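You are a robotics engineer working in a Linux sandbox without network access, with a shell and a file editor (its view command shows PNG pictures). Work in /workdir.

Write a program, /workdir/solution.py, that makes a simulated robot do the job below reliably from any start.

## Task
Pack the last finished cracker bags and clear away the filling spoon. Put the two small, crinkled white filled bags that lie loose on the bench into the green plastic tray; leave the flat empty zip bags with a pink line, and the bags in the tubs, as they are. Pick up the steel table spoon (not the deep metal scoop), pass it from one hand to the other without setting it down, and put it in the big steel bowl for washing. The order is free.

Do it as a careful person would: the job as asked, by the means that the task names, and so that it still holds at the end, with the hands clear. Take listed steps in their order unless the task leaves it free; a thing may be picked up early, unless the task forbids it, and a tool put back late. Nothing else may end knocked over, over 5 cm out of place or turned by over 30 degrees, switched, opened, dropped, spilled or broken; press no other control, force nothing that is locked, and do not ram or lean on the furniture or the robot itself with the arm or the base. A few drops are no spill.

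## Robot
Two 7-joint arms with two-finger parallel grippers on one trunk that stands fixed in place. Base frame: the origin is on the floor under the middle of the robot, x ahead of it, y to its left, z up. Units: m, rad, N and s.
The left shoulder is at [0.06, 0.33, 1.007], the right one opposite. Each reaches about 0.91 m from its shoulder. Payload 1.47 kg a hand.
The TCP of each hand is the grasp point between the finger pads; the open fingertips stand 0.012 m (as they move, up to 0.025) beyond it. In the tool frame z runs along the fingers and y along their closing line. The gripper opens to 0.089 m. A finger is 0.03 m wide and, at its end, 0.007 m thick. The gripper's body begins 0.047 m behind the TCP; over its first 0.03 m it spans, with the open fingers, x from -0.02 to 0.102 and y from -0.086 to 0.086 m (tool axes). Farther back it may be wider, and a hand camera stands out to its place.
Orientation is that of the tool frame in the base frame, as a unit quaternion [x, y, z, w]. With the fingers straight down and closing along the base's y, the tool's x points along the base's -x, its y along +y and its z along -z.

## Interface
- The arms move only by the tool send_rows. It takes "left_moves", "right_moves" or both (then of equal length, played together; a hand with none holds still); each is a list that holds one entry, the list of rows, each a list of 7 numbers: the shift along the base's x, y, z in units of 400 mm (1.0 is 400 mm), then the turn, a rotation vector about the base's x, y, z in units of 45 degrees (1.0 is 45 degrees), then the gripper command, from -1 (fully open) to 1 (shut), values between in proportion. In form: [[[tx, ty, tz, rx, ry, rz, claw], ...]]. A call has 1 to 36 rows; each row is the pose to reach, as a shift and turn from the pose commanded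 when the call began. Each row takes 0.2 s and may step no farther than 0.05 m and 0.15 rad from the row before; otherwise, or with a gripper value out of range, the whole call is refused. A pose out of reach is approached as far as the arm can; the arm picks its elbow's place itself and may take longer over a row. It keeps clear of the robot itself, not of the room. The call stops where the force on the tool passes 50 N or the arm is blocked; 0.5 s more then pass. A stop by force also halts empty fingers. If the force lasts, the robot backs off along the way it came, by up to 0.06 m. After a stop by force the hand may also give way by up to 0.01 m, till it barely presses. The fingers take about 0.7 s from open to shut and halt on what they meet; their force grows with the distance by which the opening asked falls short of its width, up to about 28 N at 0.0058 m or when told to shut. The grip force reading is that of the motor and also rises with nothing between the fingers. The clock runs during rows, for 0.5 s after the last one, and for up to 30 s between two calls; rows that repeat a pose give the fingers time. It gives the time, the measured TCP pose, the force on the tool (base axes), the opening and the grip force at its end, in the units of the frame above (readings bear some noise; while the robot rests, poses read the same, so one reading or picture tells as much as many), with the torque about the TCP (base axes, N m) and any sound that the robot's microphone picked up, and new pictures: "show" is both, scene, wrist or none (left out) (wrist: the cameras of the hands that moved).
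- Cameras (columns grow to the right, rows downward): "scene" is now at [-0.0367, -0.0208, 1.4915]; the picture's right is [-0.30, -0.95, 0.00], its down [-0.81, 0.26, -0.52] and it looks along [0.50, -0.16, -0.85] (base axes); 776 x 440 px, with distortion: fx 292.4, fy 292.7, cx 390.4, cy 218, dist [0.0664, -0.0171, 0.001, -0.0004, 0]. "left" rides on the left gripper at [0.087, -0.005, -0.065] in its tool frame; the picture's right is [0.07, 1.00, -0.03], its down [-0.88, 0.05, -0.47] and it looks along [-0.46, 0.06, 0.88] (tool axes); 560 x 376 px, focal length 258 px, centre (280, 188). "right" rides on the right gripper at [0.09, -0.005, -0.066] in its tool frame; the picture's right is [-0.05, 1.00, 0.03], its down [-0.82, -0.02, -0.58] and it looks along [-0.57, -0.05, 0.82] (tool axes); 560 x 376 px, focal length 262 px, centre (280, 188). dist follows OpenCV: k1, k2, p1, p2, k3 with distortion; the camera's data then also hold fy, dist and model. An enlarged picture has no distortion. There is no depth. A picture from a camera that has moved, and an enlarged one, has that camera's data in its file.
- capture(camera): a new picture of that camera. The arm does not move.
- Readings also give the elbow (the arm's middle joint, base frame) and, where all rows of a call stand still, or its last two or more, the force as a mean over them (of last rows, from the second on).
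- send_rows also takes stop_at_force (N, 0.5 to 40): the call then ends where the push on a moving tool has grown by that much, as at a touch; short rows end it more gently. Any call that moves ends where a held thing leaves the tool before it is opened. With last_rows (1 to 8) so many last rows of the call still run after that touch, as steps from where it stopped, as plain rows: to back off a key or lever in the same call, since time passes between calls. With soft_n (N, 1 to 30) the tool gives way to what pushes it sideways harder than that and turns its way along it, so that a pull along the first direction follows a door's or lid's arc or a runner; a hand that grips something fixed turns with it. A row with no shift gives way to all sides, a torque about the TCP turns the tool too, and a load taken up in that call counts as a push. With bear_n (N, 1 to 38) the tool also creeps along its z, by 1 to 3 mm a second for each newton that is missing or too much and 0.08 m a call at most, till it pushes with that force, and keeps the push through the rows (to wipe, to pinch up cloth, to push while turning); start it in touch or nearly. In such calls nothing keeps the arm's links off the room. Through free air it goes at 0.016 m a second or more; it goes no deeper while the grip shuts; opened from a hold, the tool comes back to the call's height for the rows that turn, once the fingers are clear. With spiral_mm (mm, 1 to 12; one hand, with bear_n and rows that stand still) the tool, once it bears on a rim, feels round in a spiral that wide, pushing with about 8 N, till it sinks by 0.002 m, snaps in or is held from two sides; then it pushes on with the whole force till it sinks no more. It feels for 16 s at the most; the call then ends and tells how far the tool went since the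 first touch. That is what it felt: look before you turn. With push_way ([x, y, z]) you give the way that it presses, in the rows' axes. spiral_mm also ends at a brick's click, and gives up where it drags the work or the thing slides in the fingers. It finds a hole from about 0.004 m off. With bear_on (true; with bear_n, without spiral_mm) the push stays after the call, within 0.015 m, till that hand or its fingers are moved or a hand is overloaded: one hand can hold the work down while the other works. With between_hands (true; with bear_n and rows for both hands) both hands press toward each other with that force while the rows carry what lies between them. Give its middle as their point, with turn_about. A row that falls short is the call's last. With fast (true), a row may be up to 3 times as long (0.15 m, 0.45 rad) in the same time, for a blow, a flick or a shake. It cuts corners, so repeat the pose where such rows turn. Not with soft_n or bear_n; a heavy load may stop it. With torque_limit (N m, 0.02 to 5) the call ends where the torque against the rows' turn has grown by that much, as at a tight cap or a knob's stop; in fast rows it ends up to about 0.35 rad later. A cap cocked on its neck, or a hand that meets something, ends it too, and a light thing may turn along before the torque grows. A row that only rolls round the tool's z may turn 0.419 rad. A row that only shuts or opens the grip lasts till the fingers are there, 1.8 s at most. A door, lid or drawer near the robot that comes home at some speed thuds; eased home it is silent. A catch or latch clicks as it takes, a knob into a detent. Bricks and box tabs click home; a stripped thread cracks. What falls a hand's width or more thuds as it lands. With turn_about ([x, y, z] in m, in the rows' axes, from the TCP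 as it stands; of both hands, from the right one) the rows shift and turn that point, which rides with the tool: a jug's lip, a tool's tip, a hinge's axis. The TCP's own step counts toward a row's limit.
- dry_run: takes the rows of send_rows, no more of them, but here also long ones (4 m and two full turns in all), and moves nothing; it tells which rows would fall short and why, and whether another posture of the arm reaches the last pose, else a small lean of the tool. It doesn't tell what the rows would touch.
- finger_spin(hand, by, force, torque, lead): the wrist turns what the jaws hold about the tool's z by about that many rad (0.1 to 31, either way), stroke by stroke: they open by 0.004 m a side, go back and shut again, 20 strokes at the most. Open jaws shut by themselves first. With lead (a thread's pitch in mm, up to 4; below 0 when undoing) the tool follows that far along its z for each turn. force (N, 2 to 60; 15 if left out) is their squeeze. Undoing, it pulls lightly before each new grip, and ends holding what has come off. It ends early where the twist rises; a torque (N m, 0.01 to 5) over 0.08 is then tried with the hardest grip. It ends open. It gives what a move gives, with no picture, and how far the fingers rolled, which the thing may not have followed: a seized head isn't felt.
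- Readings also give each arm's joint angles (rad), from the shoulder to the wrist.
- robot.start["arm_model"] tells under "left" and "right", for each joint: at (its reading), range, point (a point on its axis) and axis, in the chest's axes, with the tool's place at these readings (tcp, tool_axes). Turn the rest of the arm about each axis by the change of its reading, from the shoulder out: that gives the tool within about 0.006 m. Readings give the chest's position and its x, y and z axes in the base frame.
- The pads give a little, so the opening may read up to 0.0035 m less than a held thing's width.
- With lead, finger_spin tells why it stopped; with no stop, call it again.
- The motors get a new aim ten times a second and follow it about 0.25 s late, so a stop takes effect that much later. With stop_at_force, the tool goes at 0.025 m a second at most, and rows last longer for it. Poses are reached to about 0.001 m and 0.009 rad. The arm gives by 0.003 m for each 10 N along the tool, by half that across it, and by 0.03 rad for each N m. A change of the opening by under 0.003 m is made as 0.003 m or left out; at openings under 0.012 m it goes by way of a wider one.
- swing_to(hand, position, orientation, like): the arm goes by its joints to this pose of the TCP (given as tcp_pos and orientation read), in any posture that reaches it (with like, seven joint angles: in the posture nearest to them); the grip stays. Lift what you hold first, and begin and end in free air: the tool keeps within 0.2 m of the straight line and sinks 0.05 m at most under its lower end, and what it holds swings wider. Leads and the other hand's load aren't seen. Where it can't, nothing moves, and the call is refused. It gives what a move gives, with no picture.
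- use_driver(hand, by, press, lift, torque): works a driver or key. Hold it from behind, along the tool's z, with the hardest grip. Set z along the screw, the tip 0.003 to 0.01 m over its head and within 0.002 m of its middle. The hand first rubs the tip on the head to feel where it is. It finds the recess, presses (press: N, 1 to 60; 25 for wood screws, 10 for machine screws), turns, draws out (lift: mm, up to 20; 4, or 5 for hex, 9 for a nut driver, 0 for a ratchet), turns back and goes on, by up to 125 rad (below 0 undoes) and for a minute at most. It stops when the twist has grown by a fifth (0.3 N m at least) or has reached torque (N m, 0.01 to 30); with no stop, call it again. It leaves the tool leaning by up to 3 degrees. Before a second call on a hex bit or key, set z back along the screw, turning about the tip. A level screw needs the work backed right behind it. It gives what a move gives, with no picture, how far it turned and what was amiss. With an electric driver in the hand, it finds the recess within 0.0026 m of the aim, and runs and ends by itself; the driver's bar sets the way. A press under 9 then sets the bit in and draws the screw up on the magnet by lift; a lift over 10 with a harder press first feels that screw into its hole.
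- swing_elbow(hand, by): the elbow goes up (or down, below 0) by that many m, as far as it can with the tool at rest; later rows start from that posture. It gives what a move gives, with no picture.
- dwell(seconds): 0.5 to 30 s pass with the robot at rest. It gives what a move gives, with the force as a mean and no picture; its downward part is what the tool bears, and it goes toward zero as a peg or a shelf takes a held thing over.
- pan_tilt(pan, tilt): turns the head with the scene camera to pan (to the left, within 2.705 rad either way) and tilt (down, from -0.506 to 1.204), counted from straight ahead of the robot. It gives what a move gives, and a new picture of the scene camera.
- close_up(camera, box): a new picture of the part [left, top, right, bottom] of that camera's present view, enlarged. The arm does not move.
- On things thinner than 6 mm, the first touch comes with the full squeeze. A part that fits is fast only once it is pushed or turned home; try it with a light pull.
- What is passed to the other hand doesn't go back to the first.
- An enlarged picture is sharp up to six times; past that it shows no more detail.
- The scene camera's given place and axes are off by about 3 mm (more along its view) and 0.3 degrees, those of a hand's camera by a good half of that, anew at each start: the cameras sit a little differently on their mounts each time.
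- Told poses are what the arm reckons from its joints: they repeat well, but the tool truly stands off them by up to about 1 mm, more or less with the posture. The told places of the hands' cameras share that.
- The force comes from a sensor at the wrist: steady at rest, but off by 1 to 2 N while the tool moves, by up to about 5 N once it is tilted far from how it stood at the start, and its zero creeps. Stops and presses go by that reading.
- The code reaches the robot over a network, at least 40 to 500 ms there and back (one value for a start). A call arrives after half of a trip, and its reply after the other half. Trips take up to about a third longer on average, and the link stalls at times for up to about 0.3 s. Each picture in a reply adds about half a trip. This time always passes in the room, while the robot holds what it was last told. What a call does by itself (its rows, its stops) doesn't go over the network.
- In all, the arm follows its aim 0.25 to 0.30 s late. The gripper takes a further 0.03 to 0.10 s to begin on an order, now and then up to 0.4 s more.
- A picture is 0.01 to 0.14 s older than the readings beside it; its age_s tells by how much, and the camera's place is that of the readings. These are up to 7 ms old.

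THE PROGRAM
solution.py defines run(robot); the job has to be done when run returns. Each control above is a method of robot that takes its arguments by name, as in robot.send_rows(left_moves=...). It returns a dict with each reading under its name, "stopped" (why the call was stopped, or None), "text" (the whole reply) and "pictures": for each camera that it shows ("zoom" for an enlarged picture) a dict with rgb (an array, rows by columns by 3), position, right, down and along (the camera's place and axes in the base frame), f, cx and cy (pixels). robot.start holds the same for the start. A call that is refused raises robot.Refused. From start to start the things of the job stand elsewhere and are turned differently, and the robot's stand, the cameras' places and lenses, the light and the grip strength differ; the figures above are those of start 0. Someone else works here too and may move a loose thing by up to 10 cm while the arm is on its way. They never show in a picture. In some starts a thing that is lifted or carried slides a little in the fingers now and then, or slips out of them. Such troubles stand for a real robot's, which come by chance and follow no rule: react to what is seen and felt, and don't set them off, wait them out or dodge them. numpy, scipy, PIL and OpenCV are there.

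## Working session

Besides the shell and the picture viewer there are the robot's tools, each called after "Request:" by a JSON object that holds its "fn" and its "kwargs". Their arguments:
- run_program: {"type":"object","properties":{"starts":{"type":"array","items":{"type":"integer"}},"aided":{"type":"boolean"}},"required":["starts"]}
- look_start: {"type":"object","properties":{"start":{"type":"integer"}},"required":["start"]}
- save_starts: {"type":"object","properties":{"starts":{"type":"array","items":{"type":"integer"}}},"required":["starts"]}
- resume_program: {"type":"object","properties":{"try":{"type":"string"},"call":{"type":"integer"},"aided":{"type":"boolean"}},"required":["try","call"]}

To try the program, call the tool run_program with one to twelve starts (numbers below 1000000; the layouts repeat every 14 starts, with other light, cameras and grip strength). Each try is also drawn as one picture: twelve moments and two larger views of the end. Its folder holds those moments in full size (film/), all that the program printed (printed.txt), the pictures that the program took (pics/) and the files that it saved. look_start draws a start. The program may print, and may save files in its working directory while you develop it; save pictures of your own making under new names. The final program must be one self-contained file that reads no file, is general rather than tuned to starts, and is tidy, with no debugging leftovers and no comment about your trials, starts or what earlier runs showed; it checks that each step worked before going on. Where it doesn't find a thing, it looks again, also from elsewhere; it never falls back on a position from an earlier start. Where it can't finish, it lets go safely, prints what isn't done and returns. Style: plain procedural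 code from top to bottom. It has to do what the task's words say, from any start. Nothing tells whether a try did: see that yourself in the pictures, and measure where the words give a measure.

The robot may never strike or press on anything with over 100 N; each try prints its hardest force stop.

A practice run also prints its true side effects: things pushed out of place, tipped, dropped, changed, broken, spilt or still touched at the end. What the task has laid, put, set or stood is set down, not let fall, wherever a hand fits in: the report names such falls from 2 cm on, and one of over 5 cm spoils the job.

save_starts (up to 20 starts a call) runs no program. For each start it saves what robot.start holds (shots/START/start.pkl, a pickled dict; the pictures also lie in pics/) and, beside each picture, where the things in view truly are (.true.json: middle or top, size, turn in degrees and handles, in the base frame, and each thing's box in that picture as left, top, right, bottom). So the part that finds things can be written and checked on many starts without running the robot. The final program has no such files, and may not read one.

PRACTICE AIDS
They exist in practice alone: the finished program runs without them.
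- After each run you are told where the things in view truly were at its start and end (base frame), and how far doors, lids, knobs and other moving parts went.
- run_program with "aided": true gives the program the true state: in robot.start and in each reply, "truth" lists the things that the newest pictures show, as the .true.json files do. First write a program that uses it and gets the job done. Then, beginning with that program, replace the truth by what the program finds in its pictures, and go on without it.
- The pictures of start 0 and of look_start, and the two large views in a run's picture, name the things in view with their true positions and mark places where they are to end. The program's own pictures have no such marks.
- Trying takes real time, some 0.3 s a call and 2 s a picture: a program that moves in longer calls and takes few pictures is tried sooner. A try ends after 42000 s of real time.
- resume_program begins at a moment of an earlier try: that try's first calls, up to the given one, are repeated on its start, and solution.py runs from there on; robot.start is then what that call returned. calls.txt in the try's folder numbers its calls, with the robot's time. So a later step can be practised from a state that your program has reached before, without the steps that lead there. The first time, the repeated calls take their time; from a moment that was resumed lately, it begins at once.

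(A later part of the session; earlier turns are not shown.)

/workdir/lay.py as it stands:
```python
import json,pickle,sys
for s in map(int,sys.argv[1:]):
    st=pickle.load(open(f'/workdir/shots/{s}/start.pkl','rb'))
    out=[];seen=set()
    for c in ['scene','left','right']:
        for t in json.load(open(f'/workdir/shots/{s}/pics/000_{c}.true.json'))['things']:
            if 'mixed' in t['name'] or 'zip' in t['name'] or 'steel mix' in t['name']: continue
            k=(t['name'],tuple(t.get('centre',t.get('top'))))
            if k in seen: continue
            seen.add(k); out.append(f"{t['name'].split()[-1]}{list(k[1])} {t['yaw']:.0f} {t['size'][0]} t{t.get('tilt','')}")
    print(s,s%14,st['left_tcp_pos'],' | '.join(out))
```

```bash
cd /workdir; cat dev/p2_arm.py
```

```text
# ---------------------------------------------------------------- model of the arms

def read_arm(start, hand):
    model, chest = start["arm_model"][hand], np.array(start["chest position"])
    axes = np.array(model["axis"])
    return {"at": np.array(model["at"]), "range": np.array(model["range"]),
            "points": np.array(model["point"]) + chest, "axes": axes / np.linalg.norm(axes, axis=1)[:, None],
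            "tcp": np.array(model["tcp"]) + chest, "shoulder": np.array(model["point"][1]) + chest,
            "tool": Rotation.from_matrix(np.array(model["tool_axes"]).T).as_matrix()}


def forward(arm, joints):
    """Tool positions, tool orientations, joint points and joint axes for rows of joint angles."""
    turn, shift = np.tile(np.eye(3), (len(joints), 1, 1)), np.zeros((len(joints), 3))
    points, axes = [], []
    for point, axis, angle in zip(arm["points"], arm["axes"], (joints - arm["at"]).T[..., None, None]):
        points.append(turn @ point + shift)
        axes.append(turn @ axis)
        cross = np.cross(np.eye(3), axis)
        turn = turn @ (np.eye(3) + np.sin(angle) * cross + (1 - np.cos(angle)) * (cross @ cross))
        shift = points[-1] - turn @ point
    return turn @ arm["tcp"] + shift, turn @ arm["tool"], np.stack(points, 1), np.stack(axes, 1)


def solve(arm, joints, positions, turns, rounds):
    """Joint angles near the given ones for tool poses, and how far (rad) they stay from a limit; -1 if unreached."""
    for _ in range(rounds):
        tcp, tool, points, axes = forward(arm, joints)
        miss = np.hstack([positions - tcp, 0.25 * Rotation.from_matrix(turns @ tool.transpose(0, 2, 1)).as_rotvec()])
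        jacobian = np.concatenate([np.cross(axes, tcp[:, None] - points), 0.25 * axes], 2)
        normal = jacobian.transpose(0, 2, 1) @ jacobian + 1e-4 * np.eye(6)
        step = (jacobian @ np.linalg.solve(normal, miss[..., None]))[..., 0]
        joints = joints + step / np.maximum(1, np.abs(step).max(1, keepdims=True) / 0.4)
    stretch = np.linalg.norm(points[:, 5] - points[:, 1], axis=1)
    return joints, (np.linalg.norm(miss, axis=1) < 0.004) & (stretch < 0.642)


def joint_room(arm, joints):
    """How far (rad) the tightest joint is from its limit."""
    return np.minimum(joints - arm["range"][:, 0], arm["range"][:, 1] - joints).min(-1)


def posture(arm, positions, turns):
    """Elbow-up joint angles for tool poses, and which of the poses the arm can take."""
    out = positions - 0.2 * turns[:, :, 2] - arm["shoulder"]
    joints = np.tile([0.0, 0.1, 0.0, 1.9, 0.0, 1.1, 0.0], (len(positions), 1))
    joints[:, 0] = np.arctan2(out[:, 1], out[:, 0]) * arm["axes"][0, 2]
    _, tool, _, axes = forward(arm, joints)
    change = Rotation.from_matrix(turns @ tool.transpose(0, 2, 1)).as_quat(canonical=True)
    joints[:, 6] = 2 * np.arctan2((change[:, :3] * axes[:, 6]).sum(1), change[:, 3])
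    joints, reached = solve(arm, joints, positions, turns, 16)
    joints[:, 6] = (joints[:, 6] + np.pi) % (2 * np.pi) - np.pi
    return joints, reached & (joint_room(arm, joints) > 0.1)


def fingertip(opening):
    """How far the fingertips stand beyond the TCP."""
    return float(np.interp(opening, [0.0, 0.03, 0.045, 0.06, 0.075, 0.089],
                           [0.0245, 0.025, 0.0238, 0.0212, 0.0175, 0.0125]))


def hand_balls(opening):
    """Rows of x, y, z, radius in the tool frame; the first eight are the fingers' ends."""
    tip, y = fingertip(opening), opening / 2
    half = [(-0.008, y + 0.003, tip - 0.008, 0.008), (0.008, y + 0.003, tip - 0.008, 0.008),
            (-0.006, y + 0.006, tip - 0.024, 0.010), (0.006, y + 0.006, tip - 0.024, 0.010),
            (0, y + 0.010, tip - 0.043, 0.017), (0, y + 0.022, tip - 0.060, 0.018),
            (0, 0.044, -0.074, 0.022), (0, 0.028, -0.095, 0.032), (0, 0.018, -0.125, 0.040)]
    pairs = [(x, side * y, z, radius) for x, y, z, radius in half for side in (-1, 1)]
    body = [(0, 0, -0.065, 0.022), (0, 0, -0.16, 0.043), (0, 0, -0.20, 0.045)]
    camera = [(0.090, 0, -0.070, 0.022), (0.068, 0, -0.095, 0.012), (0.048, 0, -0.115, 0.012)]
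    return np.array(pairs + body + camera)


def arm_balls(arm, joints, tool_balls):
    """Centres and radii of the balls on the tool, followed by those of the wrist, the arm and its foot."""
    tcp, tool, points, _ = forward(arm, joints)
    centres, radii = [tcp[:, None] + tool_balls[:, :3] @ tool.transpose(0, 2, 1)], [tool_balls[:, 3]]
    chain = [points[:, 6] - 0.09 * tool[:, :, 2], points[:, 5], points[:, 3], points[:, 1], points[:, 1] - 0.3 * UP]
    for a, b, count, radius in zip(chain, chain[1:], (2, 6, 4, 3), (0.055, 0.065, 0.105, 0.085)):
        centres.append(a[:, None] + (b - a)[:, None] * (np.arange(count) / count)[:, None])
        radii.append(np.full(count, radius))
    return np.concatenate(centres, 1), np.concatenate(radii)


def balls_now(job, hand):
    tool_balls = np.vstack([hand_balls(opening_of(job, hand)), job["load"][hand]])
    centres, radii = arm_balls(job["arms"][hand], joints_of(job, hand)[None], tool_balls)
    return centres[0], radii


def gap_to_vessel(centres, place, wall, hollow=False):
    """Distance from points to a round vessel that stands at a place; wall holds rows of radius and height."""
    radius, height = apart(centres, place), centres[..., 2] - place[2]
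    gap = np.full(radius.shape, np.inf)
    edge = np.vstack([wall, wall[-1] * [1 if hollow else 0, 1] + 1e-6])
    for (r0, h0), (r1, h1) in zip(edge, edge[1:]):
        dr, dh = r1 - r0, h1 - h0
        share = np.clip(((radius - r0) * dr + (height - h0) * dh) / (dr * dr + dh * dh), 0, 1)
        gap = np.minimum(gap, np.hypot(radius - r0 - share * dr, height - h0 - share * dh))
    inside = (height < wall[-1, 1]) & (radius < np.interp(height, wall[:, 1], wall[:, 0]))
    return np.where(inside & (not hollow), -gap, gap)


def in_tray_frame(tray, points):
    return (np.asarray(points) - tray["place"]) @ spin("Z", [tray["yaw"]])


def gap_to_tray(centres, tray):
    """Distance from points to the tray's walls."""
    local = in_tray_frame(tray, centres)
    outside = np.abs(local[..., :2]) - (tray["size"] / 2 - 0.008)
    level_gap = np.linalg.norm(np.maximum(outside, 0), axis=-1) - np.minimum(outside.max(-1), 0)
    return np.hypot(level_gap, np.maximum(local[..., 2] - TRAY_RIM, 0)) - 0.004


def clearance(job, hand, joints, opening=None, other=None, into_bowl=False):
    """The least gap between the arm, with its load, and the room or the other arm, for rows of joint angles."""
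    arm, load = job["arms"][hand], job["load"][hand]
    own = hand_balls(opening_of(job, hand) if opening is None else opening)
    centres, radii = arm_balls(arm, joints, np.vstack([own, load]))
    centres, radii = centres[:, :-3], radii[:-3]
    index = np.arange(len(radii))
    on_tool = index < len(own) + len(load)
    is_load = on_tool & (index >= len(own))
    gaps = [np.where((index < 8) | is_load, np.inf, centres[..., 2] - job["bench"]),
            np.where(on_tool, apart(centres, arm["shoulder"]) - 0.1, np.inf)]
    for tub in job["tubs"]:
        wall = np.array([(TUB_FOOT, 0.0), (tub["radius"], tub["rim"] - 0.02), (tub["radius"], tub["rim"] + 0.04)])
        gaps.append(gap_to_vessel(centres, tub["place"], wall) - 0.01)
    if job["bowl"] and job["bowl"]["held by"] != hand:
        gap = gap_to_vessel(centres, job["bowl"]["place"], BOWL_WALL, into_bowl) - (0 if into_bowl else 0.012)
        gaps.append(np.where(is_load & into_bowl, np.inf, gap))
    if job["tray"]:
        gaps.append(gap_to_tray(centres, job["tray"]))
    other_centres, other_radii = other or balls_now(job, OTHER[hand])
    other_centres = np.broadcast_to(other_centres, (len(centres), len(other_radii), 3))
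    squares = ((centres ** 2).sum(2)[..., None] + (other_centres ** 2).sum(2)[:, None]
               - 2 * centres @ other_centres.transpose(0, 2, 1))
    gaps.append((np.sqrt(np.abs(squares)) - other_radii).min(2))
    return (np.min(gaps, 0) - radii).min(1)


def strain(job, hand, positions, turns, **options):
    """A cost for tool poses that grows near obstacles and joint limits; infinite where they can't be taken."""
    arm = job["arms"][hand]
    joints, reached = posture(arm, positions, turns)
    gap = np.full(len(joints), -1.0)
    if reached.any():
        gap[reached] = clearance(job, hand, joints[reached], **options)
    cost = 30 * np.maximum(0.025 - gap, 0) + np.maximum(0.35 - joint_room(arm, joints), 0)
    return np.where(gap > 0, cost + 0.02 * np.abs(joints - joints_of(job, hand)).sum(1), np.inf)


def cheapest(cost, count):
    """Indices of the lowest finite costs."""
    order = np.argsort(cost)[:count]
    return order[np.isfinite(cost[order])]


# ---------------------------------------------------------------- moving

def command(job, name, **arguments):
    reply = getattr(job["robot"], name)(**arguments)
    job["now"].update(reply)
    return reply


def pose_of(job, hand):
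    return np.array(job["now"][hand + "_tcp_pos"]), Rotation.from_quat(job["now"][hand + "_orientation"]).as_matrix()


def joints_of(job, hand):
    return np.array(job["now"][hand + "_joint angles"])


def opening_of(job, hand):
    return job["now"][hand + "_width"]


def set_grip(job, hand, opening):
    job["claw"][hand] = 1 - 2 * opening / FULL_OPENING
    command(job, "send_rows", **{hand + "_moves": [[[0.0] * 6 + [job["claw"][hand]]] * 2]})


def play(job, hand, positions, turns, step, **options):
    """Send a finely sampled path as rows no longer than step; returns why it was stopped, or None."""
    effort = np.maximum(np.linalg.norm(np.diff(positions, axis=0), axis=1) / step,
                        angle_between(turns[1:], turns[:-1]) / min(0.125, 4 * step))
    effort = np.concatenate([[0], np.cumsum(effort + 1e-9)])
    marks = np.searchsorted(effort, np.linspace(0, effort[-1], int(effort[-1]) + 2)[1:])
    for first in range(0, len(marks), 36):
        chunk = marks[first:first + 36]
        position, turn = pose_of(job, hand)
        rows = np.column_stack([(positions[chunk] - position) / 0.4,
                                Rotation.from_matrix(turns[chunk] @ turn.T).as_rotvec() / (np.pi / 4),
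                                np.full(len(chunk), job["claw"][hand])])
        stopped = command(job, "send_rows", **{hand + "_moves": [rows.tolist()]}, **options)["stopped"]
        position, turn = pose_of(job, hand)
        if stopped:
            return stopped
        if np.linalg.norm(position - positions[chunk[-1]]) > 0.01 or angle_between(turn, turns[chunk[-1]]) > 0.05:
            return "the arm fell short"
    return None


def slide(job, hand, position, turn=None, step=0.025, **options):
    """Move in a straight line; returns why the move was stopped, or None."""
    start, start_turn = pose_of(job, hand)
    shares = np.linspace(0, 1, 200)
    turns = blend(start_turn, start_turn if turn is None else turn, shares)
    return play(job, hand, start + shares[:, None] * (position - start), turns, step, **options)


def move_straight(job, hand, position, turn=None, step=0.025):
    stopped = slide(job, hand, position, turn, step)
    if stopped:
        raise Failed(f"the {hand} hand's move ended early ({stopped})")


def touch(job, hand, way, distance, force):
    """Go slowly along a direction until the tool meets something; returns whether it did."""
    goal = pose_of(job, hand)[0] + distance * way
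    return slide(job, hand, goal, step=0.003, stop_at_force=force) is not None


def route_samples(corners, shares, start_turn, goal_turn, axis, long_way, count):
    """Poses along a route of five corners; shares tells how much of the turn is done at each."""
    along, knots = np.linspace(0, 1, count), [0, 0.15, 0.5, 0.85, 1]
    positions = np.stack([np.interp(along, knots, values) for values in corners.T], 1)
    return positions, blend(start_turn, goal_turn, np.interp(along, knots, shares), axis, long_way)


def plan_route(job, hand, goal, goal_turn, axis=UP, other=None):
    """The shortest clear way to a tool pose as (positions, orientations, last joint angles), or None."""
    arm, (start, start_turn) = job["arms"][hand], pose_of(job, hand)

    def raised(point, height):
        if point[2] >= height:
            return point
        pull = max(0.0, 1 - 0.62 / apart(point, arm["shoulder"]))
        return np.append(point[:2] + pull * (arm["shoulder"] - point)[:2], height)

    sides = [np.zeros(3)] + [size * way for size in (0.07, 0.16) for way in level(np.arange(6) * np.pi / 3)]
    routes = []
    for height, side, long_way in itertools.product((0.0, 0.2, 0.3, 0.39), sides, (False, True)):
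        a, b = raised(start, job["bench"] + height), raised(goal, job["bench"] + height)
        corners = np.array([start, a, (a + b) / 2 + side, b, goal])
        routes.append((corners, [0, 0, 0.5, 1, 1], start_turn, goal_turn, axis, long_way))
    best = (np.inf, None, None)
    for group in (routes[:2], routes[2:]):
        positions, turns = map(np.array, zip(*[route_samples(*route, 41) for route in group]))
        joints, clear, trail = np.tile(joints_of(job, hand), (len(group), 1)), np.ones(len(group), bool), []
        least_room = min(0.06, joint_room(arm, joints[0]) - 0.01)
        for index in range(41):
            joints, reached = solve(arm, joints, positions[:, index], turns[:, index], 3)
            clear &= (reached | (index < 8)) & (joint_room(arm, joints) > least_room)
            trail.append(joints)
        trail = np.stack(trail, 1)
        for index in np.flatnonzero(clear):
            gaps = clearance(job, hand, trail[index], other=other)
            wanted = np.minimum(0.03, np.interp(np.arange(41), [0, 8, 32, 40], [gaps[0], 0.03, 0.03, gaps[-1]]))
            cost = (np.linalg.norm(np.diff(positions[index], axis=0), axis=1).sum() + 30 * (wanted - gaps).max()
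                    + 0.03 * np.abs(np.diff(trail[index], axis=0)).sum())
            if gaps.min() > min(0.0, gaps[0] - 0.003) and cost < best[0]:
                best = (cost, group[index], trail[index, -1], (wanted - gaps).max())
        if best[1] and best[3] < 0.002:
            break
    return best[1] and (*route_samples(*best[1], 800), best[2])


def follow(job, hand, route, step=0.035):
    stopped = play(job, hand, route[0], route[1], step)
    if stopped:
        raise Failed(f"the {hand} hand's move ended early ({stopped})")


def travel(job, hand, positions, turns, cost, purpose, step=0.035):
    """Take the hand to the cheapest of some poses to which there is a clear way; returns its index."""
    for index in cheapest(cost, 12):
        route = plan_route(job, hand, positions[index], turns[index])
        if route:
            follow(job, hand, route, step)
            return index
    raise Failed(f"the {hand} hand has no clear way {purpose}")


def park(job, hand):
    """Lift the hand out of the way, to its own side."""
    shoulder = job["arms"][hand]["shoulder"]
    side = np.sign(shoulder[1])
    swing, yaw = every(np.radians([35, 55, 75]), np.radians(np.arange(0, 360, 30)))
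    positions = shoulder + 0.36 * level(side * swing) + 0.12 * UP
    if np.linalg.norm(positions - pose_of(job, hand)[0], axis=1).min() > 0.02:
        turns = hand_down(yaw)
        cost = strain(job, hand, positions, turns) + 0.3 * swing - 0.1 * np.cos(yaw - side * swing)
        travel(job, hand, positions, turns, cost, "to its resting place")


def nearest_hand(job, *places):
    return min(HANDS, key=lambda hand: max(apart(place, job["arms"][hand]["shoulder"]) for place in places))
```

```bash
cd /workdir; cat dev/p3_see.py; cat dev/t6.py; cat dev/off.py
```

```text
# ---------------------------------------------------------------- seeing

def ramp(values, low, high):
    return np.clip((values - low) / (high - low), 0, 1)


def project(view, points):
    """Pixel places of points; those outside the lens's field land off the picture."""
    offsets = points - view["position"]
    depth = offsets @ view["along"]
    in_field = depth > 0.45 * np.linalg.norm(offsets, axis=-1)
    x, y = (offsets @ view[axis] / np.where(in_field, depth, 1) for axis in ("right", "down"))
    k1, k2, p1, p2, k3 = view["dist"]
    r2 = x * x + y * y
    gain = 1 + r2 * (k1 + r2 * (k2 + r2 * k3))
    column = view["cx"] + view["f"] * (x * gain + 2 * p1 * x * y + p2 * (r2 + 2 * x * x))
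    row = view["cy"] + view["fy"] * (y * gain + 2 * p2 * x * y + p1 * (r2 + 2 * y * y))
    return np.where(in_field[..., None], np.stack([column, row], -1), -9).astype(np.float32)


def make_view(job, picture):
    """A picture with its colour classes, and a mask of the pixels that the robot doesn't hide."""
    view = {"fy": picture["f"], "dist": np.zeros(5), **picture}
    height, width = view["rgb"].shape[:2]
    pixels = np.stack(np.meshgrid(np.arange(width), np.arange(height)), -1).astype(np.float32)
    matrix = np.array([[view["f"], 0, view["cx"]], [0, view["fy"], view["cy"]], [0, 0, 1]])
    plane = cv2.undistortPoints(pixels.reshape(-1, 1, 2), matrix, np.array(view["dist"], float))
    rays = plane.reshape(height, width, 2) @ np.array([view["right"], view["down"]]) + view["along"]
    rays = (rays / np.linalg.norm(rays, axis=2, keepdims=True)).astype(np.float32)
    seen = np.ones((height, width), bool)
    for hand in HANDS:
        for centre, radius in zip(*balls_now(job, hand)):
            offset = (centre - view["position"]).astype(np.float32)
            distance = np.linalg.norm(offset)
            if distance > 1.1 * radius + 0.03:
                seen &= rays @ offset < np.sqrt(distance ** 2 - (1.1 * radius + 0.002) ** 2)
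    colour = cv2.GaussianBlur(view["rgb"].astype(np.float32), (0, 0), 0.7)
    tone = np.log(colour + 12)
    red, green, blue = np.moveaxis(tone, 2, 0)
    view["seen"], view["tone"] = seen.astype(np.float32), tone
    view["green"] = ramp(green - (red + blue) / 2, 0.12, 0.24)
    view["grey"] = ramp(np.ptp(tone, axis=2), 0.45, 0.30) * ramp(colour.mean(2), 45, 70) * (1 - view["green"])
    view["white"] = ramp(colour.min(2), 85, 120) * ramp(np.ptp(tone, axis=2), 0.45, 0.30)
    redness = red - green
    view["pink"] = ramp(redness - cv2.medianBlur(redness, 5), 0.03, 0.08) * ramp(colour[..., 0], 110, 140)
    return view


def look(job, camera):
    return make_view(job, command(job, "capture", camera=camera)["pictures"][camera])


def look_with_head(job, target):
    offset = target - job["head"]
    tilt = np.clip(np.arctan2(-offset[2], np.hypot(offset[0], offset[1])), -0.5, 1.2)
    command(job, "pan_tilt", pan=float(np.arctan2(offset[1], offset[0])), tilt=float(tilt))
    return look(job, "scene")


def look_from_above(job, hand, target, distance=0.45):
    """Bring a hand's camera over a place, as steeply as the arm allows, and take a picture."""
    lens, sight = job["cameras"][hand]
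    yaw, lean, distances = every(np.radians(np.arange(0, 360, 20)), np.radians(np.arange(-45, 76, 15)),
                                 distance + np.array([0, 0.08, 0.16, 0.28]))
    turns = hand_down(yaw, lean)
    sights = turns @ sight
    positions = target - distances[:, None] * sights - turns @ lens
    cost = strain(job, hand, positions, turns) + np.arccos(-sights[:, 2]) + 2 * distances + 0.3 * np.abs(lean)
    cost[positions[:, 2] < job["bench"] + distance - 0.13] = np.inf
    travel(job, hand, positions, turns, cost, "to a viewpoint")
    return look(job, hand)


def make_grid(centre, half, cell):
    steps = np.arange(-round(half / cell), round(half / cell) + 1) * cell
    return np.stack(np.meshgrid(centre[0] + steps, centre[1] + steps), -1)


def flatten(view, grid, height, *layers):
    """Layers of a view as they appear on a level grid at a height."""
    pixels = project(view, np.dstack([grid, np.full(grid.shape[:2], height)]))
    return [cv2.remap(view[layer], pixels, None, cv2.INTER_LINEAR) for layer in layers]


def correlate(image, kernel):
    return cv2.filter2D(image.astype(np.float32), -1, kernel.astype(np.float32), borderType=cv2.BORDER_CONSTANT)


def kernel_axes(reach, cell, yaw):
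    """Coordinates along and across a turned shape, for the cells of a kernel."""
    grid = make_grid((0, 0), reach, cell)
    return grid @ level(yaw)[:2], grid @ level(yaw + np.pi / 2)[:2]


def box_distance(along, across, length, width, corner=0.0):
    """Signed distance to the outline of a rectangle with round corners."""
    u, v = np.abs(along) - length / 2 + corner, np.abs(across) - width / 2 + corner
    return np.hypot(np.maximum(u, 0), np.maximum(v, 0)) + np.minimum(np.maximum(u, v), 0) - corner


def share_of(views, grid, cell, height, layer, radius):
    """How much of the disc round each cell has a colour class, over all views."""
    total = weight = 0
    for view in views:
        values, seen = flatten(view, grid, height, layer, "seen")
        total, weight = total + values * seen, weight + seen
    disc = np.hypot(*kernel_axes(radius, cell, 0)) <= radius
    return correlate(total, disc / disc.sum()) / (correlate(weight, disc / disc.sum()) + 0.05)


def rim_scores(views, grid, cell, height, shapes, contrast):
    """For each shape (length, width, corner, yaw) and cell: how well the views' edges follow that rim."""
    edges = weight = 0
    for view in views:
        tone, seen = flatten(view, grid, height, "tone", "seen")
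        seen = cv2.erode((seen > 0.99).astype(np.float32), np.ones((5, 5)))
        tone = cv2.GaussianBlur(tone, (0, 0), 0.8)
        doubled = (((cv2.Sobel(tone, -1, 1, 0) + 1j * cv2.Sobel(tone, -1, 0, 1)) / 8) ** 2).mean(2)
        edges, weight = edges + seen * doubled / (np.abs(doubled) + contrast ** 2), weight + seen
    scores = []
    for length, width, corner, yaw in shapes:
        distance = box_distance(*kernel_axes(np.hypot(length, width) / 2, cell, yaw), length, width, corner)
        band = np.maximum(1 - np.abs(distance) / (1.2 * cell), 0)
        band /= band.sum()
        down, right = np.gradient(distance, cell)
        normal = (right + 1j * down) ** 2
        match = correlate(edges.real, band * normal.real) + correlate(edges.imag, band * normal.imag)
        scores.append(match / (correlate(weight, band) + 0.7))
    return np.array(scores)


def best_of(scores, grid):
    """The highest score, with the index of its shape and its place on the grid."""
    shape, row, column = np.unravel_index(scores.argmax(), scores.shape)
    return float(scores.max()), shape, grid[row, column]


def fit_rim(views, near, heights, shapes, contrast):
    """The best fitting rim close to a place, as score, level place, height and shape."""
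    grid = make_grid(near, 0.04 + max(shape[0] for shape in shapes) * 0.62, 0.003)
    fits = []
    for height in heights:
        scores = rim_scores(views, grid, 0.003, height, shapes, contrast) * (apart(grid, near) < 0.04)
        score, shape, place = best_of(scores, grid)
        fits.append((score, place, height, shapes[shape]))
    return max(fits, key=lambda fit: fit[0])


def circles(*radii):
    return [(2 * radius, 2 * radius, radius, 0.0) for radius in radii]


def find_bowl(job, views, centre, half, height_range=0.0):
    """The steel bowl: a round rim with grey inside it."""
    grid, rim = make_grid(centre, half, 0.006), job["bench"] + BOWL_RIM
    scores = rim_scores(views, grid, 0.006, rim, circles(0.97 * BOWL_RADIUS, 1.02 * BOWL_RADIUS), 0.15)
    scores *= ramp(share_of(views, grid, 0.006, rim, "grey", 0.11), 0.1, 0.5)
    heights = rim + np.arange(-height_range, height_range + 1e-6, 0.004)
    score, place, height, _ = fit_rim(views, best_of(scores, grid)[2], heights,
                                      circles(*BOWL_RADIUS * np.linspace(0.94, 1.06, 7)), 0.15)
    if min(score, scores.max()) < 0.16:
        return None
    return {"place": np.append(place, height - BOWL_RIM), "held by": None, "score": (score, scores.max())}


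def find_tray(job, views, centre, half):
    """The tray: a rectangular rim with nothing but green (and packed bags) inside it."""
    grid, rim = make_grid(centre, half, 0.006), job["bench"] + TRAY_RIM
    shapes = [(TRAY_LENGTH, TRAY_WIDTH, 0.025, yaw) for yaw in np.radians(np.arange(0, 180, 4))]
    scores = rim_scores(views, grid, 0.006, rim, shapes, 0.06)
    scores *= ramp(share_of(views, grid, 0.006, rim, "green", 0.1), 0.2, 0.6)
    _, shape, near = best_of(scores, grid)
    shapes = [(scale * TRAY_LENGTH, scale * TRAY_WIDTH, 0.025, shapes[shape][3] + turn)
              for scale in (0.95, 0.975, 1.0, 1.025, 1.05) for turn in np.radians([-2, 0, 2])]
    score, place, _, shape = fit_rim(views, near, rim + np.array([-0.005, 0, 0.005]), shapes, 0.06)
    if scores.max() < 0.25:
        return None
    return {"place": np.append(place, job["bench"]), "size": np.array(shape[:2]), "yaw": shape[3],
            "score": (score, scores.max())}


def find_tubs(job, views, centre, half):
    """The tall tubs: round rims high over the bench, with white below them."""
    grid, bench = make_grid(centre, half, 0.006), job["bench"]
    scores = np.vstack([rim_scores(views, grid, 0.006, bench + TUB_RIM + rise, circles(TUB_RADIUS), 0.06)
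                        for rise in (-0.01, 0.01)])
    scores *= ramp(share_of(views, grid, 0.006, bench + TUB_RIM - 0.03, "white", 0.09), 0.1, 0.6)
    scores *= ramp(share_of(views, grid, 0.006, bench + 0.04, "grey", 0.09), 0.2, 0.7)
    if job["bowl"]:
        scores *= apart(grid, job["bowl"]["place"]) > 0.2
    tubs = []
    while len(tubs) < 3 and scores.max() > 0.13:
        score, place, height, shape = fit_rim(views, best_of(scores, grid)[2], bench + TUB_RIM + np.arange(-2, 4) * 0.01,
                                          circles(*TUB_RADIUS * np.linspace(0.94, 1.12, 5)), 0.06)
        tubs.append({"place": np.append(place, bench), "radius": max(shape[2], TUB_RADIUS), "rim": height - bench,
                     "score": (score, scores.max())})
        scores *= apart(grid, place) > 0.22
    return tubs


def open_to_view(job, view, grid, height):
    """Which cells of a grid are not behind or in a tub or the bowl."""
    vessels = [(tub["place"], TUB_FOOT, tub["radius"], tub["rim"]) for tub in job["tubs"]]
    if job["bowl"]:
        vessels.append((job["bowl"]["place"], 0.06, BOWL_RADIUS + 0.004, BOWL_RIM))
    free = np.ones(grid.shape[:2], bool)
    for place, foot, top, rim in vessels:
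        for part in np.linspace(0, 1, 9):
            share = (place[2] + part * rim - height) / (view["position"][2] - height)
            if share < 1:
                free &= apart(grid + share * (view["position"][:2] - grid), place) > foot + part * (top - foot)
    return free


def shape_scores(layers, seen, kernels):
    """The mean of each layer under its kernel, over the cells that are seen."""
    return [correlate(layer * seen, kernel / kernel.sum()) / np.maximum(correlate(seen, kernel / kernel.sum()), 0.75)
            for layer, kernel in zip(layers, kernels)]


def hits_in(scores, grid, yaws, height, least):
    """Up to three separate peaks of a score, best first."""
    hits = []
    while len(hits) < 3 and scores.max() > least:
        score, shape, place = best_of(scores, grid)
        hits.append({"place": np.append(place, height), "yaw": yaws[shape], "score": score})
        scores = scores * (apart(grid, place) > 0.055)
    return hits


def find_bags(job, view, centre, half, least=0.6):
    """Filled bags: white rectangles of their size, on green and without a pink line."""
    cell, height = max(0.0015, half / 130), job["bench"] + BAG_SEAM
    grid, yaws = make_grid(centre, half, cell), np.radians(np.arange(0, 180, 5))
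    white, green, pink, seen = flatten(view, grid, height, "white", "green", "pink", "seen")
    seen = seen * open_to_view(job, view, grid, height)
    scores = []
    for yaw in yaws:
        distance = box_distance(*kernel_axes(0.07, cell, yaw), BAG_LENGTH, BAG_WIDTH)
        inside, border = ramp(distance, cell / 2, -cell / 2), ramp(np.abs(distance - 0.006), 0.006, 0.003)
        filled, lined, spilt, framed = shape_scores([white, pink, white, green], seen,
                                                    [inside, 1.0 * (distance < -0.005), border, border])
        scores.append((filled - spilt) * ramp(framed, 0.0, 0.5) - 10 * lined)
    return hits_in(np.array(scores), grid, yaws, job["bench"], least)


def find_spoons(job, view, centre, half, least=0.5):
    """The spoon: a head and a handle that are not green, on green."""
    cell, height = max(0.0015, half / 160), job["bench"] + 0.011
    grid, yaws = make_grid(centre, half, cell), np.radians(np.arange(0, 360, 3))
    green, seen = flatten(view, grid, height, "green", "seen")
    seen = seen * open_to_view(job, view, grid, height)
    scores = []
    for yaw in yaws:
        along, across = kernel_axes(0.108, cell, yaw)
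        distance = np.maximum(np.abs(across) - np.interp(along, SPOON[:, 0], SPOON[:, 1]), np.abs(along) - SPOON[-1, 0])
        inside, border = ramp(distance, cell / 2, -cell / 2), ramp(np.abs(distance - 0.007), 0.006, 0.003)
        head = along > 0.03
        parts = shape_scores([1 - green, green, 1 - green, green], seen,
                             [inside * head, border * head, inside * ~head, border * ~head])
        scores.append(np.sqrt(np.maximum(parts[0] + parts[1] - 1, 0) * np.maximum(parts[2] + parts[3] - 1, 0)))
    return hits_in(np.array(scores), grid, yaws, job["bench"], least)


import sys,time
from off import *
exec(open('p1_head.py').read()+open('p2_arm.py').read()+open('p3_see.py').read())
def job_of(st):
    return {'now':dict(st),'arms':{h:read_arm(st,h) for h in HANDS},'load':{h:NO_LOAD for h in HANDS},'bench':BENCH_GUESS,'bowl':None,'tray':None,'tubs':[]}
def f(x): return np.round(x,3).tolist()
if __name__=='__main__':
  for s in map(int,sys.argv[1:]):
    st=start(s); job=job_of(st); T=truth(s); t0=time.time()
    V=[make_view(job,p) for p in st['pictures'].values()]; c=(0.6,0.2)
    job['bowl']=find_bowl(job,V,c,0.95,0.016); job['tray']=find_tray(job,V,c,0.95); job['tubs']=find_tubs(job,V,c,0.95); t1=time.time()
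    tray=[t for t in T if t['name']=='green tray'][0]
    print(s,'bench',round(tray['top'][2]-0.004,3),'bowl',[t['top'][:2] for t in T if t['name']=='mixing bowl'],job['bowl'] and (f(job['bowl']['place']),f(job['bowl']['score'])),'tray',tray['top'][:2],job['tray'] and (f(job['tray']['place'][:2]),f(job['tray']['size']),f(job['tray']['score'])),'tubs',[(f(t['place'][:2]),f(t['radius']),f(t['rim']),f(t['score'][1])) for t in job['tubs']])
    bags=[t['centre'] for t in T if t['name']=='fresh cracker bag']; sp=[t['centre'] for t in T if t['name']=='spoon']
    def show(h,tr):
        d=min([apart(h['place'],b) for b in tr]+[9]); return f"{h['score']:.2f}"+(f"({d*1000:.0f})" if d<0.03 else f"!{np.round(h['place'][:2],2)}")
    print('    bags',[[show(h,bags) for h in find_bags(job,v,bags[0],0.5,0.3)] for v in V],'spoon',[[show(h,sp) for h in find_spoons(job,v,bags[0],0.5,0.3)] for v in V],f'{t1-t0:.1f} {time.time()-t1:.1f}')
import json,glob,os,pickle,numpy as np,cv2
from PIL import Image
from base import project
def load(png):
    d=json.load(open(png[:-4]+'.json')); d={k:(np.array(v) if isinstance(v,list) else v) for k,v in d.items()}
    d['rgb']=np.array(Image.open(png).convert('RGB')); d['name']=png; return d
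def start(s): return pickle.load(open(f'/workdir/shots/{s}/start.pkl','rb'))
def truth(s):
    out={}
    for c in ['scene','left','right']:
        for t in json.load(open(f'/workdir/shots/{s}/pics/000_{c}.true.json'))['things']:
            out[(t['name'],tuple(t.get('centre',t.get('top'))))]=t
    return list(out.values())
def ortho(pic,z,x0,y0,n,res,img=None):
    X,Y=np.meshgrid(x0+np.arange(n)*res,y0+np.arange(n)*res)
    uv=project(pic,np.stack([X,Y,np.full_like(X,z)],-1)).astype(np.float32)
    return cv2.remap(pic['rgb'] if img is None else img,uv[...,0],uv[...,1],cv2.INTER_LINEAR)
def save(a,f='/tmp/m.png'): Image.fromarray(a).save(f)
```

View /workdir/start0/pics/000_scene.png

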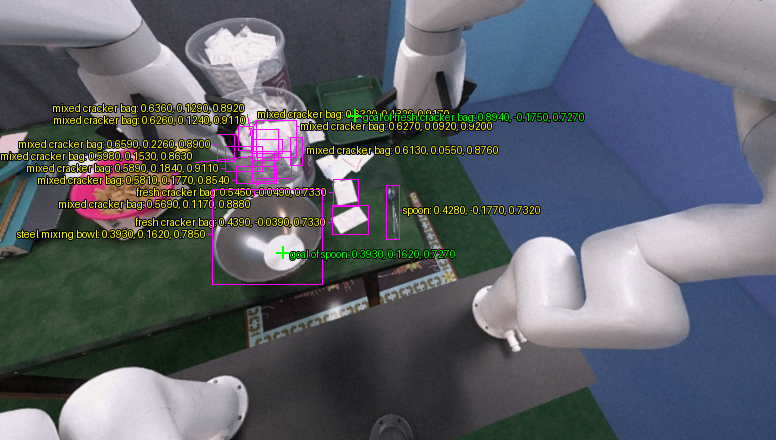

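```bash
cd /workdir; python lay.py 0 1 2 3 4 5 6 7 8 9 10 11 12 13; cat dev/e2.py dev/e3.py dev/mv.py
```

```text
0 0 [0.3577, 0.1615, 1.1513] bag[0.439, -0.039, 0.733] 15 0.062 t0 | tray[0.894, -0.175, 0.727] -1 0.317 t | bag[0.545, -0.049, 0.733] -91 0.062 t0 | spoon[0.428, -0.177, 0.732] -13 0.189 t0 | bowl[0.393, 0.162, 0.727] -13 0.089 t
1 1 [0.3799, 0.0947, 1.1102] bag[0.568, 0.039, 0.726] 59 0.062 t0 | tray[0.89, -0.469, 0.72] -36 0.317 t | bag[0.615, -0.069, 0.726] 119 0.062 t0 | spoon[0.43, -0.023, 0.725] 146 0.189 t0 | bowl[0.718, 0.225, 0.72] -59 0.089 t
2 2 [0.4164, 0.2023, 1.0771] bag[0.489, 0.04, 0.724] 5 0.062 t0 | tray[0.932, -0.165, 0.718] 0 0.317 t | bag[0.535, -0.133, 0.724] 37 0.062 t0 | spoon[0.362, -0.06, 0.723] -118 0.189 t0 | bowl[0.404, 0.254, 0.718] 177 0.089 t
3 3 [0.3905, 0.0308, 1.0939] bag[0.364, -0.172, 0.737] 52 0.062 t0 | tray[0.933, -0.309, 0.731] -177 0.317 t | bag[0.483, -0.198, 0.737] 85 0.062 t0 | spoon[0.352, -0.273, 0.736] 9 0.189 t0 | bowl[0.347, 0.083, 0.731] 99 0.089 t
4 4 [0.4396, 0.1448, 1.0645] bag[0.338, -0.017, 0.733] -60 0.062 t0 | tray[0.911, -0.127, 0.727] -5 0.317 t | bag[0.558, -0.033, 0.733] 89 0.062 t0 | spoon[0.42, -0.106, 0.732] -180 0.189 t0 | bowl[0.393, 0.199, 0.727] 4 0.089 t
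5 5 [0.4297, 0.1708, 1.0604] bag[0.368, -0.048, 0.726] 135 0.062 t0 | tray[0.893, -0.125, 0.72] 0 0.317 t | bag[0.524, -0.03, 0.726] 90 0.062 t0 | spoon[0.392, -0.13, 0.725] 11 0.189 t0 | bowl[0.36, 0.207, 0.72] -5 0.089 t
6 6 [0.3828, 0.0832, 1.1285] bag[0.417, -0.203, 0.721] 17 0.062 t0 | tray[0.907, -0.269, 0.715] 176 0.317 t | bag[0.53, -0.255, 0.721] -90 0.062 t0 | spoon[0.33, -0.133, 0.72] -91 0.189 t0 | bowl[0.426, 0.15, 0.715] -7 0.089 t
7 7 [0.4128, 0.2092, 1.0773] bag[0.487, 0.094, 0.721] 61 0.062 t0 | tray[0.885, -0.372, 0.715] -34 0.317 t | bag[0.611, 0.022, 0.721] -127 0.062 t0 | spoon[0.445, 0.01, 0.72] -24 0.189 t0 | bowl[0.653, 0.285, 0.715] -38 0.089 t
8 8 [0.3748, 0.1116, 1.1541] bag[0.446, 0.128, 0.735] 64 0.062 t0 | tray[0.799, -0.337, 0.729] -40 0.317 t | bag[0.514, -0.15, 0.735] 143 0.062 t0 | spoon[0.354, 0.008, 0.734] 117 0.189 t0 | bowl[0.65, 0.266, 0.729] -42 0.089 t
9 9 [0.3677, 0.1351, 1.0795] bag[0.382, -0.052, 0.721] 66 0.062 t0 | tray[0.878, -0.164, 0.715] 3 0.317 t | bag[0.528, -0.058, 0.721] -88 0.062 t0 | spoon[0.394, -0.193, 0.72] -14 0.189 t0 | bowl[0.355, 0.149, 0.715] -8 0.089 t
10 10 [0.0686, 0.7306, 1.1523] bag[0.228, 0.648, 0.739] 93 0.062 t0 | tray[0.581, 0.376, 0.733] -41 0.317 t | bag[0.368, 0.693, 0.739] 72 0.062 t0 | spoon[0.178, 0.83, 0.738] 47 0.189 t0
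11 11 [0.3618, 0.4595, 1.0845] bag[0.446, 0.579, 0.74] -47 0.062 t0 | tray[0.705, 0.205, 0.734] -39 0.317 t | bag[0.488, 0.469, 0.74] -45 0.062 t0 | spoon[0.286, 0.53, 0.738] 45 0.189 t1 | bowl[0.542, 0.804, 0.734] -52 0.089 t
12 12 [0.398, 0.2362, 1.0699] bag[0.388, 0.01, 0.723] 46 0.062 t0 | tray[0.862, -0.097, 0.717] 3 0.317 t | bag[0.512, -0.024, 0.723] 93 0.062 t0 | spoon[0.345, -0.147, 0.722] 168 0.189 t0 | bowl[0.332, 0.218, 0.717] 2 0.089 t
13 13 [0.4179, 0.2006, 1.074] bag[0.656, 0.099, 0.723] -76 0.062 t0 | tray[0.928, -0.372, 0.717] 142 0.317 t | bag[0.719, 0.001, 0.723] 43 0.062 t0 | spoon[0.51, 0.068, 0.722] -46 0.189 t0
def run(robot):
    st=keep(robot.start)
    for h in ('left','right'): ARM[h]=load_arm(st,h)
    sp=thing(st,'spoon')[0]; c=np.array(sp['centre']); a=np.radians(sp['yaw']); d=np.array([np.cos(a),np.sin(a),0]); zb=sp['foot_top_z'][0]
    go(robot,'left',[0.36,0.25,1.15],down(0))
    R=frame(d,[0,0,-1]); g=c+0.010*d; g[2]=zb+0.027
    go(robot,'right',[*g[:2],0.95],R,show='wrist')
    grip(robot,'right',0.035)
    go(robot,'right',g+[0,0,0.05],R,show='wrist')
    go(robot,'right',g,R,step=0.015,show='wrist')
    grip(robot,'right',0.0,n=3,show='wrist')
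    go(robot,'right',g+[0,0,0.05],R,step=0.015,show='wrist'); print(thing(S,'spoon'))
    H=np.array([0.36,-0.05,1.0])
    go(robot,'right',[0.38,-0.1,0.95],R)
    up=np.array([0,0,1.]); Y=np.array([0,1.,0])
    go(robot,'right',H,frame(up,Y),show='wrist'); snap(robot,H)
    grip(robot,'left',0.05)
    T=H-0.065*up+0.012*Y
    go(robot,'left',[0.36,0.15,1.1],frame(up,-Y))
    go(robot,'left',T+0.08*Y,frame(up,-Y),show='wrist'); snap(robot,H)
    go(robot,'left',T,frame(up,-Y),step=0.015,show='wrist'); snap(robot,H)
    grip(robot,'left',0.0,n=3,show='wrist'); print(S['right_contact_force'],S['right_width'])
    grip(robot,'right',0.05,n=3); print(S['left_contact_force'],S['left_width'])
    go(robot,'right',H-0.1*Y,frame(up,Y),show='wrist'); snap(robot,H)
    go(robot,'right',[0.36,-0.3,1.1],down(-1.5))
    go(robot,'left',[0.39,0.162,1.05],frame(up,-Y))
    R=frame([1,0,0],[0,0,-1])
    go(robot,'left',[0.39-0.05,0.162,0.95],R,show='wrist'); snap(robot,[0.39,0.162,0.9],60)
    r=go(robot,'left',[0.39-0.05,0.162,0.85],R,show='wrist')
    r=go(robot,'left',[0.39-0.05,0.162,0.76],R,step=0.01,stop_at_force=2,show='wrist'); snap(robot,[0.39,0.162,0.8],60)
    grip(robot,'left',0.035,n=3,show='wrist')
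    go(robot,'left',[0.39-0.05,0.162,1.0],R,show='wrist'); snap(robot,[0.39,0.162,0.8],60)
def run(robot):
    st=keep(robot.start)
    for h in ('left','right'): ARM[h]=load_arm(st,h)
    r=go(robot,'left',[0.25,0.78,1.12],down(0.9+0.5),show='both')
    print([t for t in r['truth'] if 'mixed' not in t['name']])
    b=thing(r,'mixing bowl')[0]; C=np.array(b['top']); C[2]-=0.004
    u=np.array([0.06,0.33,0])-C; u[2]=0; u/=np.linalg.norm(u); tan=np.cross([0,0,1],u)
    z=np.array([0,0,-1.])-0.2*u
    R=frame(tan,z); G=C+0.122*u+[0,0,0.125-0.012]
    grip(robot,'left',0.05)
    go(robot,'left',G-R[:,2]*0.2,R,show='wrist')
    go(robot,'left',G-R[:,2]*0.06,R,show='wrist')
    go(robot,'left',G,R,step=0.015,show='wrist')
    keep(robot.dwell(seconds=0.5)); print(S['left_mean force'],S['left_ft_torque'])
    grip(robot,'left',0.02); grip(robot,'left',0.0,n=3,show='wrist'); print(thing(S,'steel mixing bowl'),thing(S,'mixing bowl'))
    go(robot,'left',G+[0,0,0.04],R,step=0.008,show='wrist'); print(thing(S,'steel mixing bowl'),thing(S,'mixing bowl'))
    keep(robot.dwell(seconds=1)); print(S['left_mean force'],S['left_ft_torque'],S['left_width'])
    P=np.array([0.22,0.66,G[2]+0.08])
    go(robot,'left',P,R,step=0.02,show='both'); print(thing(S,'steel mixing bowl'),thing(S,'mixing bowl'))
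    R2=Rot.from_euler('z',-1.6).as_matrix()@R
    go(robot,'left',[0.25,0.60,G[2]+0.1],R2,step=0.02,show='both'); print(thing(S,'steel mixing bowl'),thing(S,'mixing bowl'))
    keep(robot.dwell(seconds=20)); print(S['left_mean force'],S['left_ft_torque'],S['left_width'])
    go(robot,'left',P,R,step=0.02,show='both'); print(thing(S,'steel mixing bowl'),thing(S,'mixing bowl'))
    go(robot,'left',G+[0,0,0.04],R,step=0.02,show='wrist'); print(thing(S,'steel mixing bowl'),thing(S,'mixing bowl'))
    go(robot,'left',G-[0,0,0.01],R,step=0.008,stop_at_force=3,show='wrist'); print(thing(S,'steel mixing bowl'),thing(S,'mixing bowl'))
    grip(robot,'left',0.05,n=3)
    go(robot,'left',G-R[:,2]*0.15,R,show='wrist')
ARM={}
def sweep(p0,R0,p1,R1,way=0,step=0.035):
    D=Rot.from_matrix(R0.T@R1); x,y,z,w=D.as_quat(canonical=True); tw=2*np.arctan2(z,w)
    sw=(D*Rot.from_rotvec([0,0,-tw])).as_rotvec(); tw+=way*2*np.pi
    n=max(1,int(np.ceil(max(np.linalg.norm(p1-p0)/step,np.hypot(np.linalg.norm(sw),tw)/0.13))))
    t=np.arange(1,n+1)[:,None]/n
    return p0+t*(p1-p0),R0@(Rot.from_rotvec(t*sw)*Rot.from_rotvec(t*[0,0,tw])).as_matrix()
def track(h,q,P,RR):
    worst=0;q=np.array([q]);q7=q[0,6];top=0
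    for p,R in zip(P,RR):
        q2,e=inverse(ARM[h],q,p[None],R[None],5); q7+=(q2[0,6]-q[0,6]+np.pi)%(2*np.pi)-np.pi; q=q2; worst=max(worst,e[0]); top=max(top,abs(q7))
    return q[0],worst,top
def go(robot,h,p,R,step=0.035,**kw):
    p=np.array(p,float); p0,R0=pose(h); q=S[h+'_joint angles']
    opts=[]
    for way in (0,1,-1):
        P,RR=sweep(p0,R0,p,R,way,step); qe,e,top=track(h,q,P,RR); opts.append((max(top,3.0)+e*10+abs(way)*1e-3,way,qe,e,top,P,RR))
    _,way,qe,e,top,P,RR=min(opts,key=lambda o:o[0])
    for i in range(0,len(P),36):
        p0,R0=pose(h)
        rows=[[*map(float,(a-p0)/0.4),*map(float,Rot.from_matrix(b@R0.T).as_rotvec()/(np.pi/4)),CLAW[h]] for a,b in zip(P[i:i+36],RR[i:i+36])]
        r=keep(robot.send_rows(**{h+'_moves':[rows]},**kw))
        if r['stopped']: break
    pe,Re=pose(h)
    print(h,'go',np.round(p,3),'way',way,'ik',round(e,4),round(top,2),'err',np.round(pe-p,4),round(np.linalg.norm(Rot.from_matrix(Re@R.T).as_rotvec()),3),'stop',(r['stopped'] or '')[:70],'F',r[h+'_contact_force'],'w',r[h+'_width'],'\n      q',r[h+'_joint angles'],'pred',np.round(qe,2))
    return r
def frame(x,z):
    z=np.array(z,float);z/=np.linalg.norm(z);x=np.array(x,float);x-=z*(x@z);x/=np.linalg.norm(x); return np.stack([x,np.cross(z,x),z],1)
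def snap(robot,P,half=40):
    r=keep(robot.capture(camera='scene')); zoom(robot,'scene',r['pictures']['scene'],P,half); print('   spoon',thing(S,'spoon'))
```

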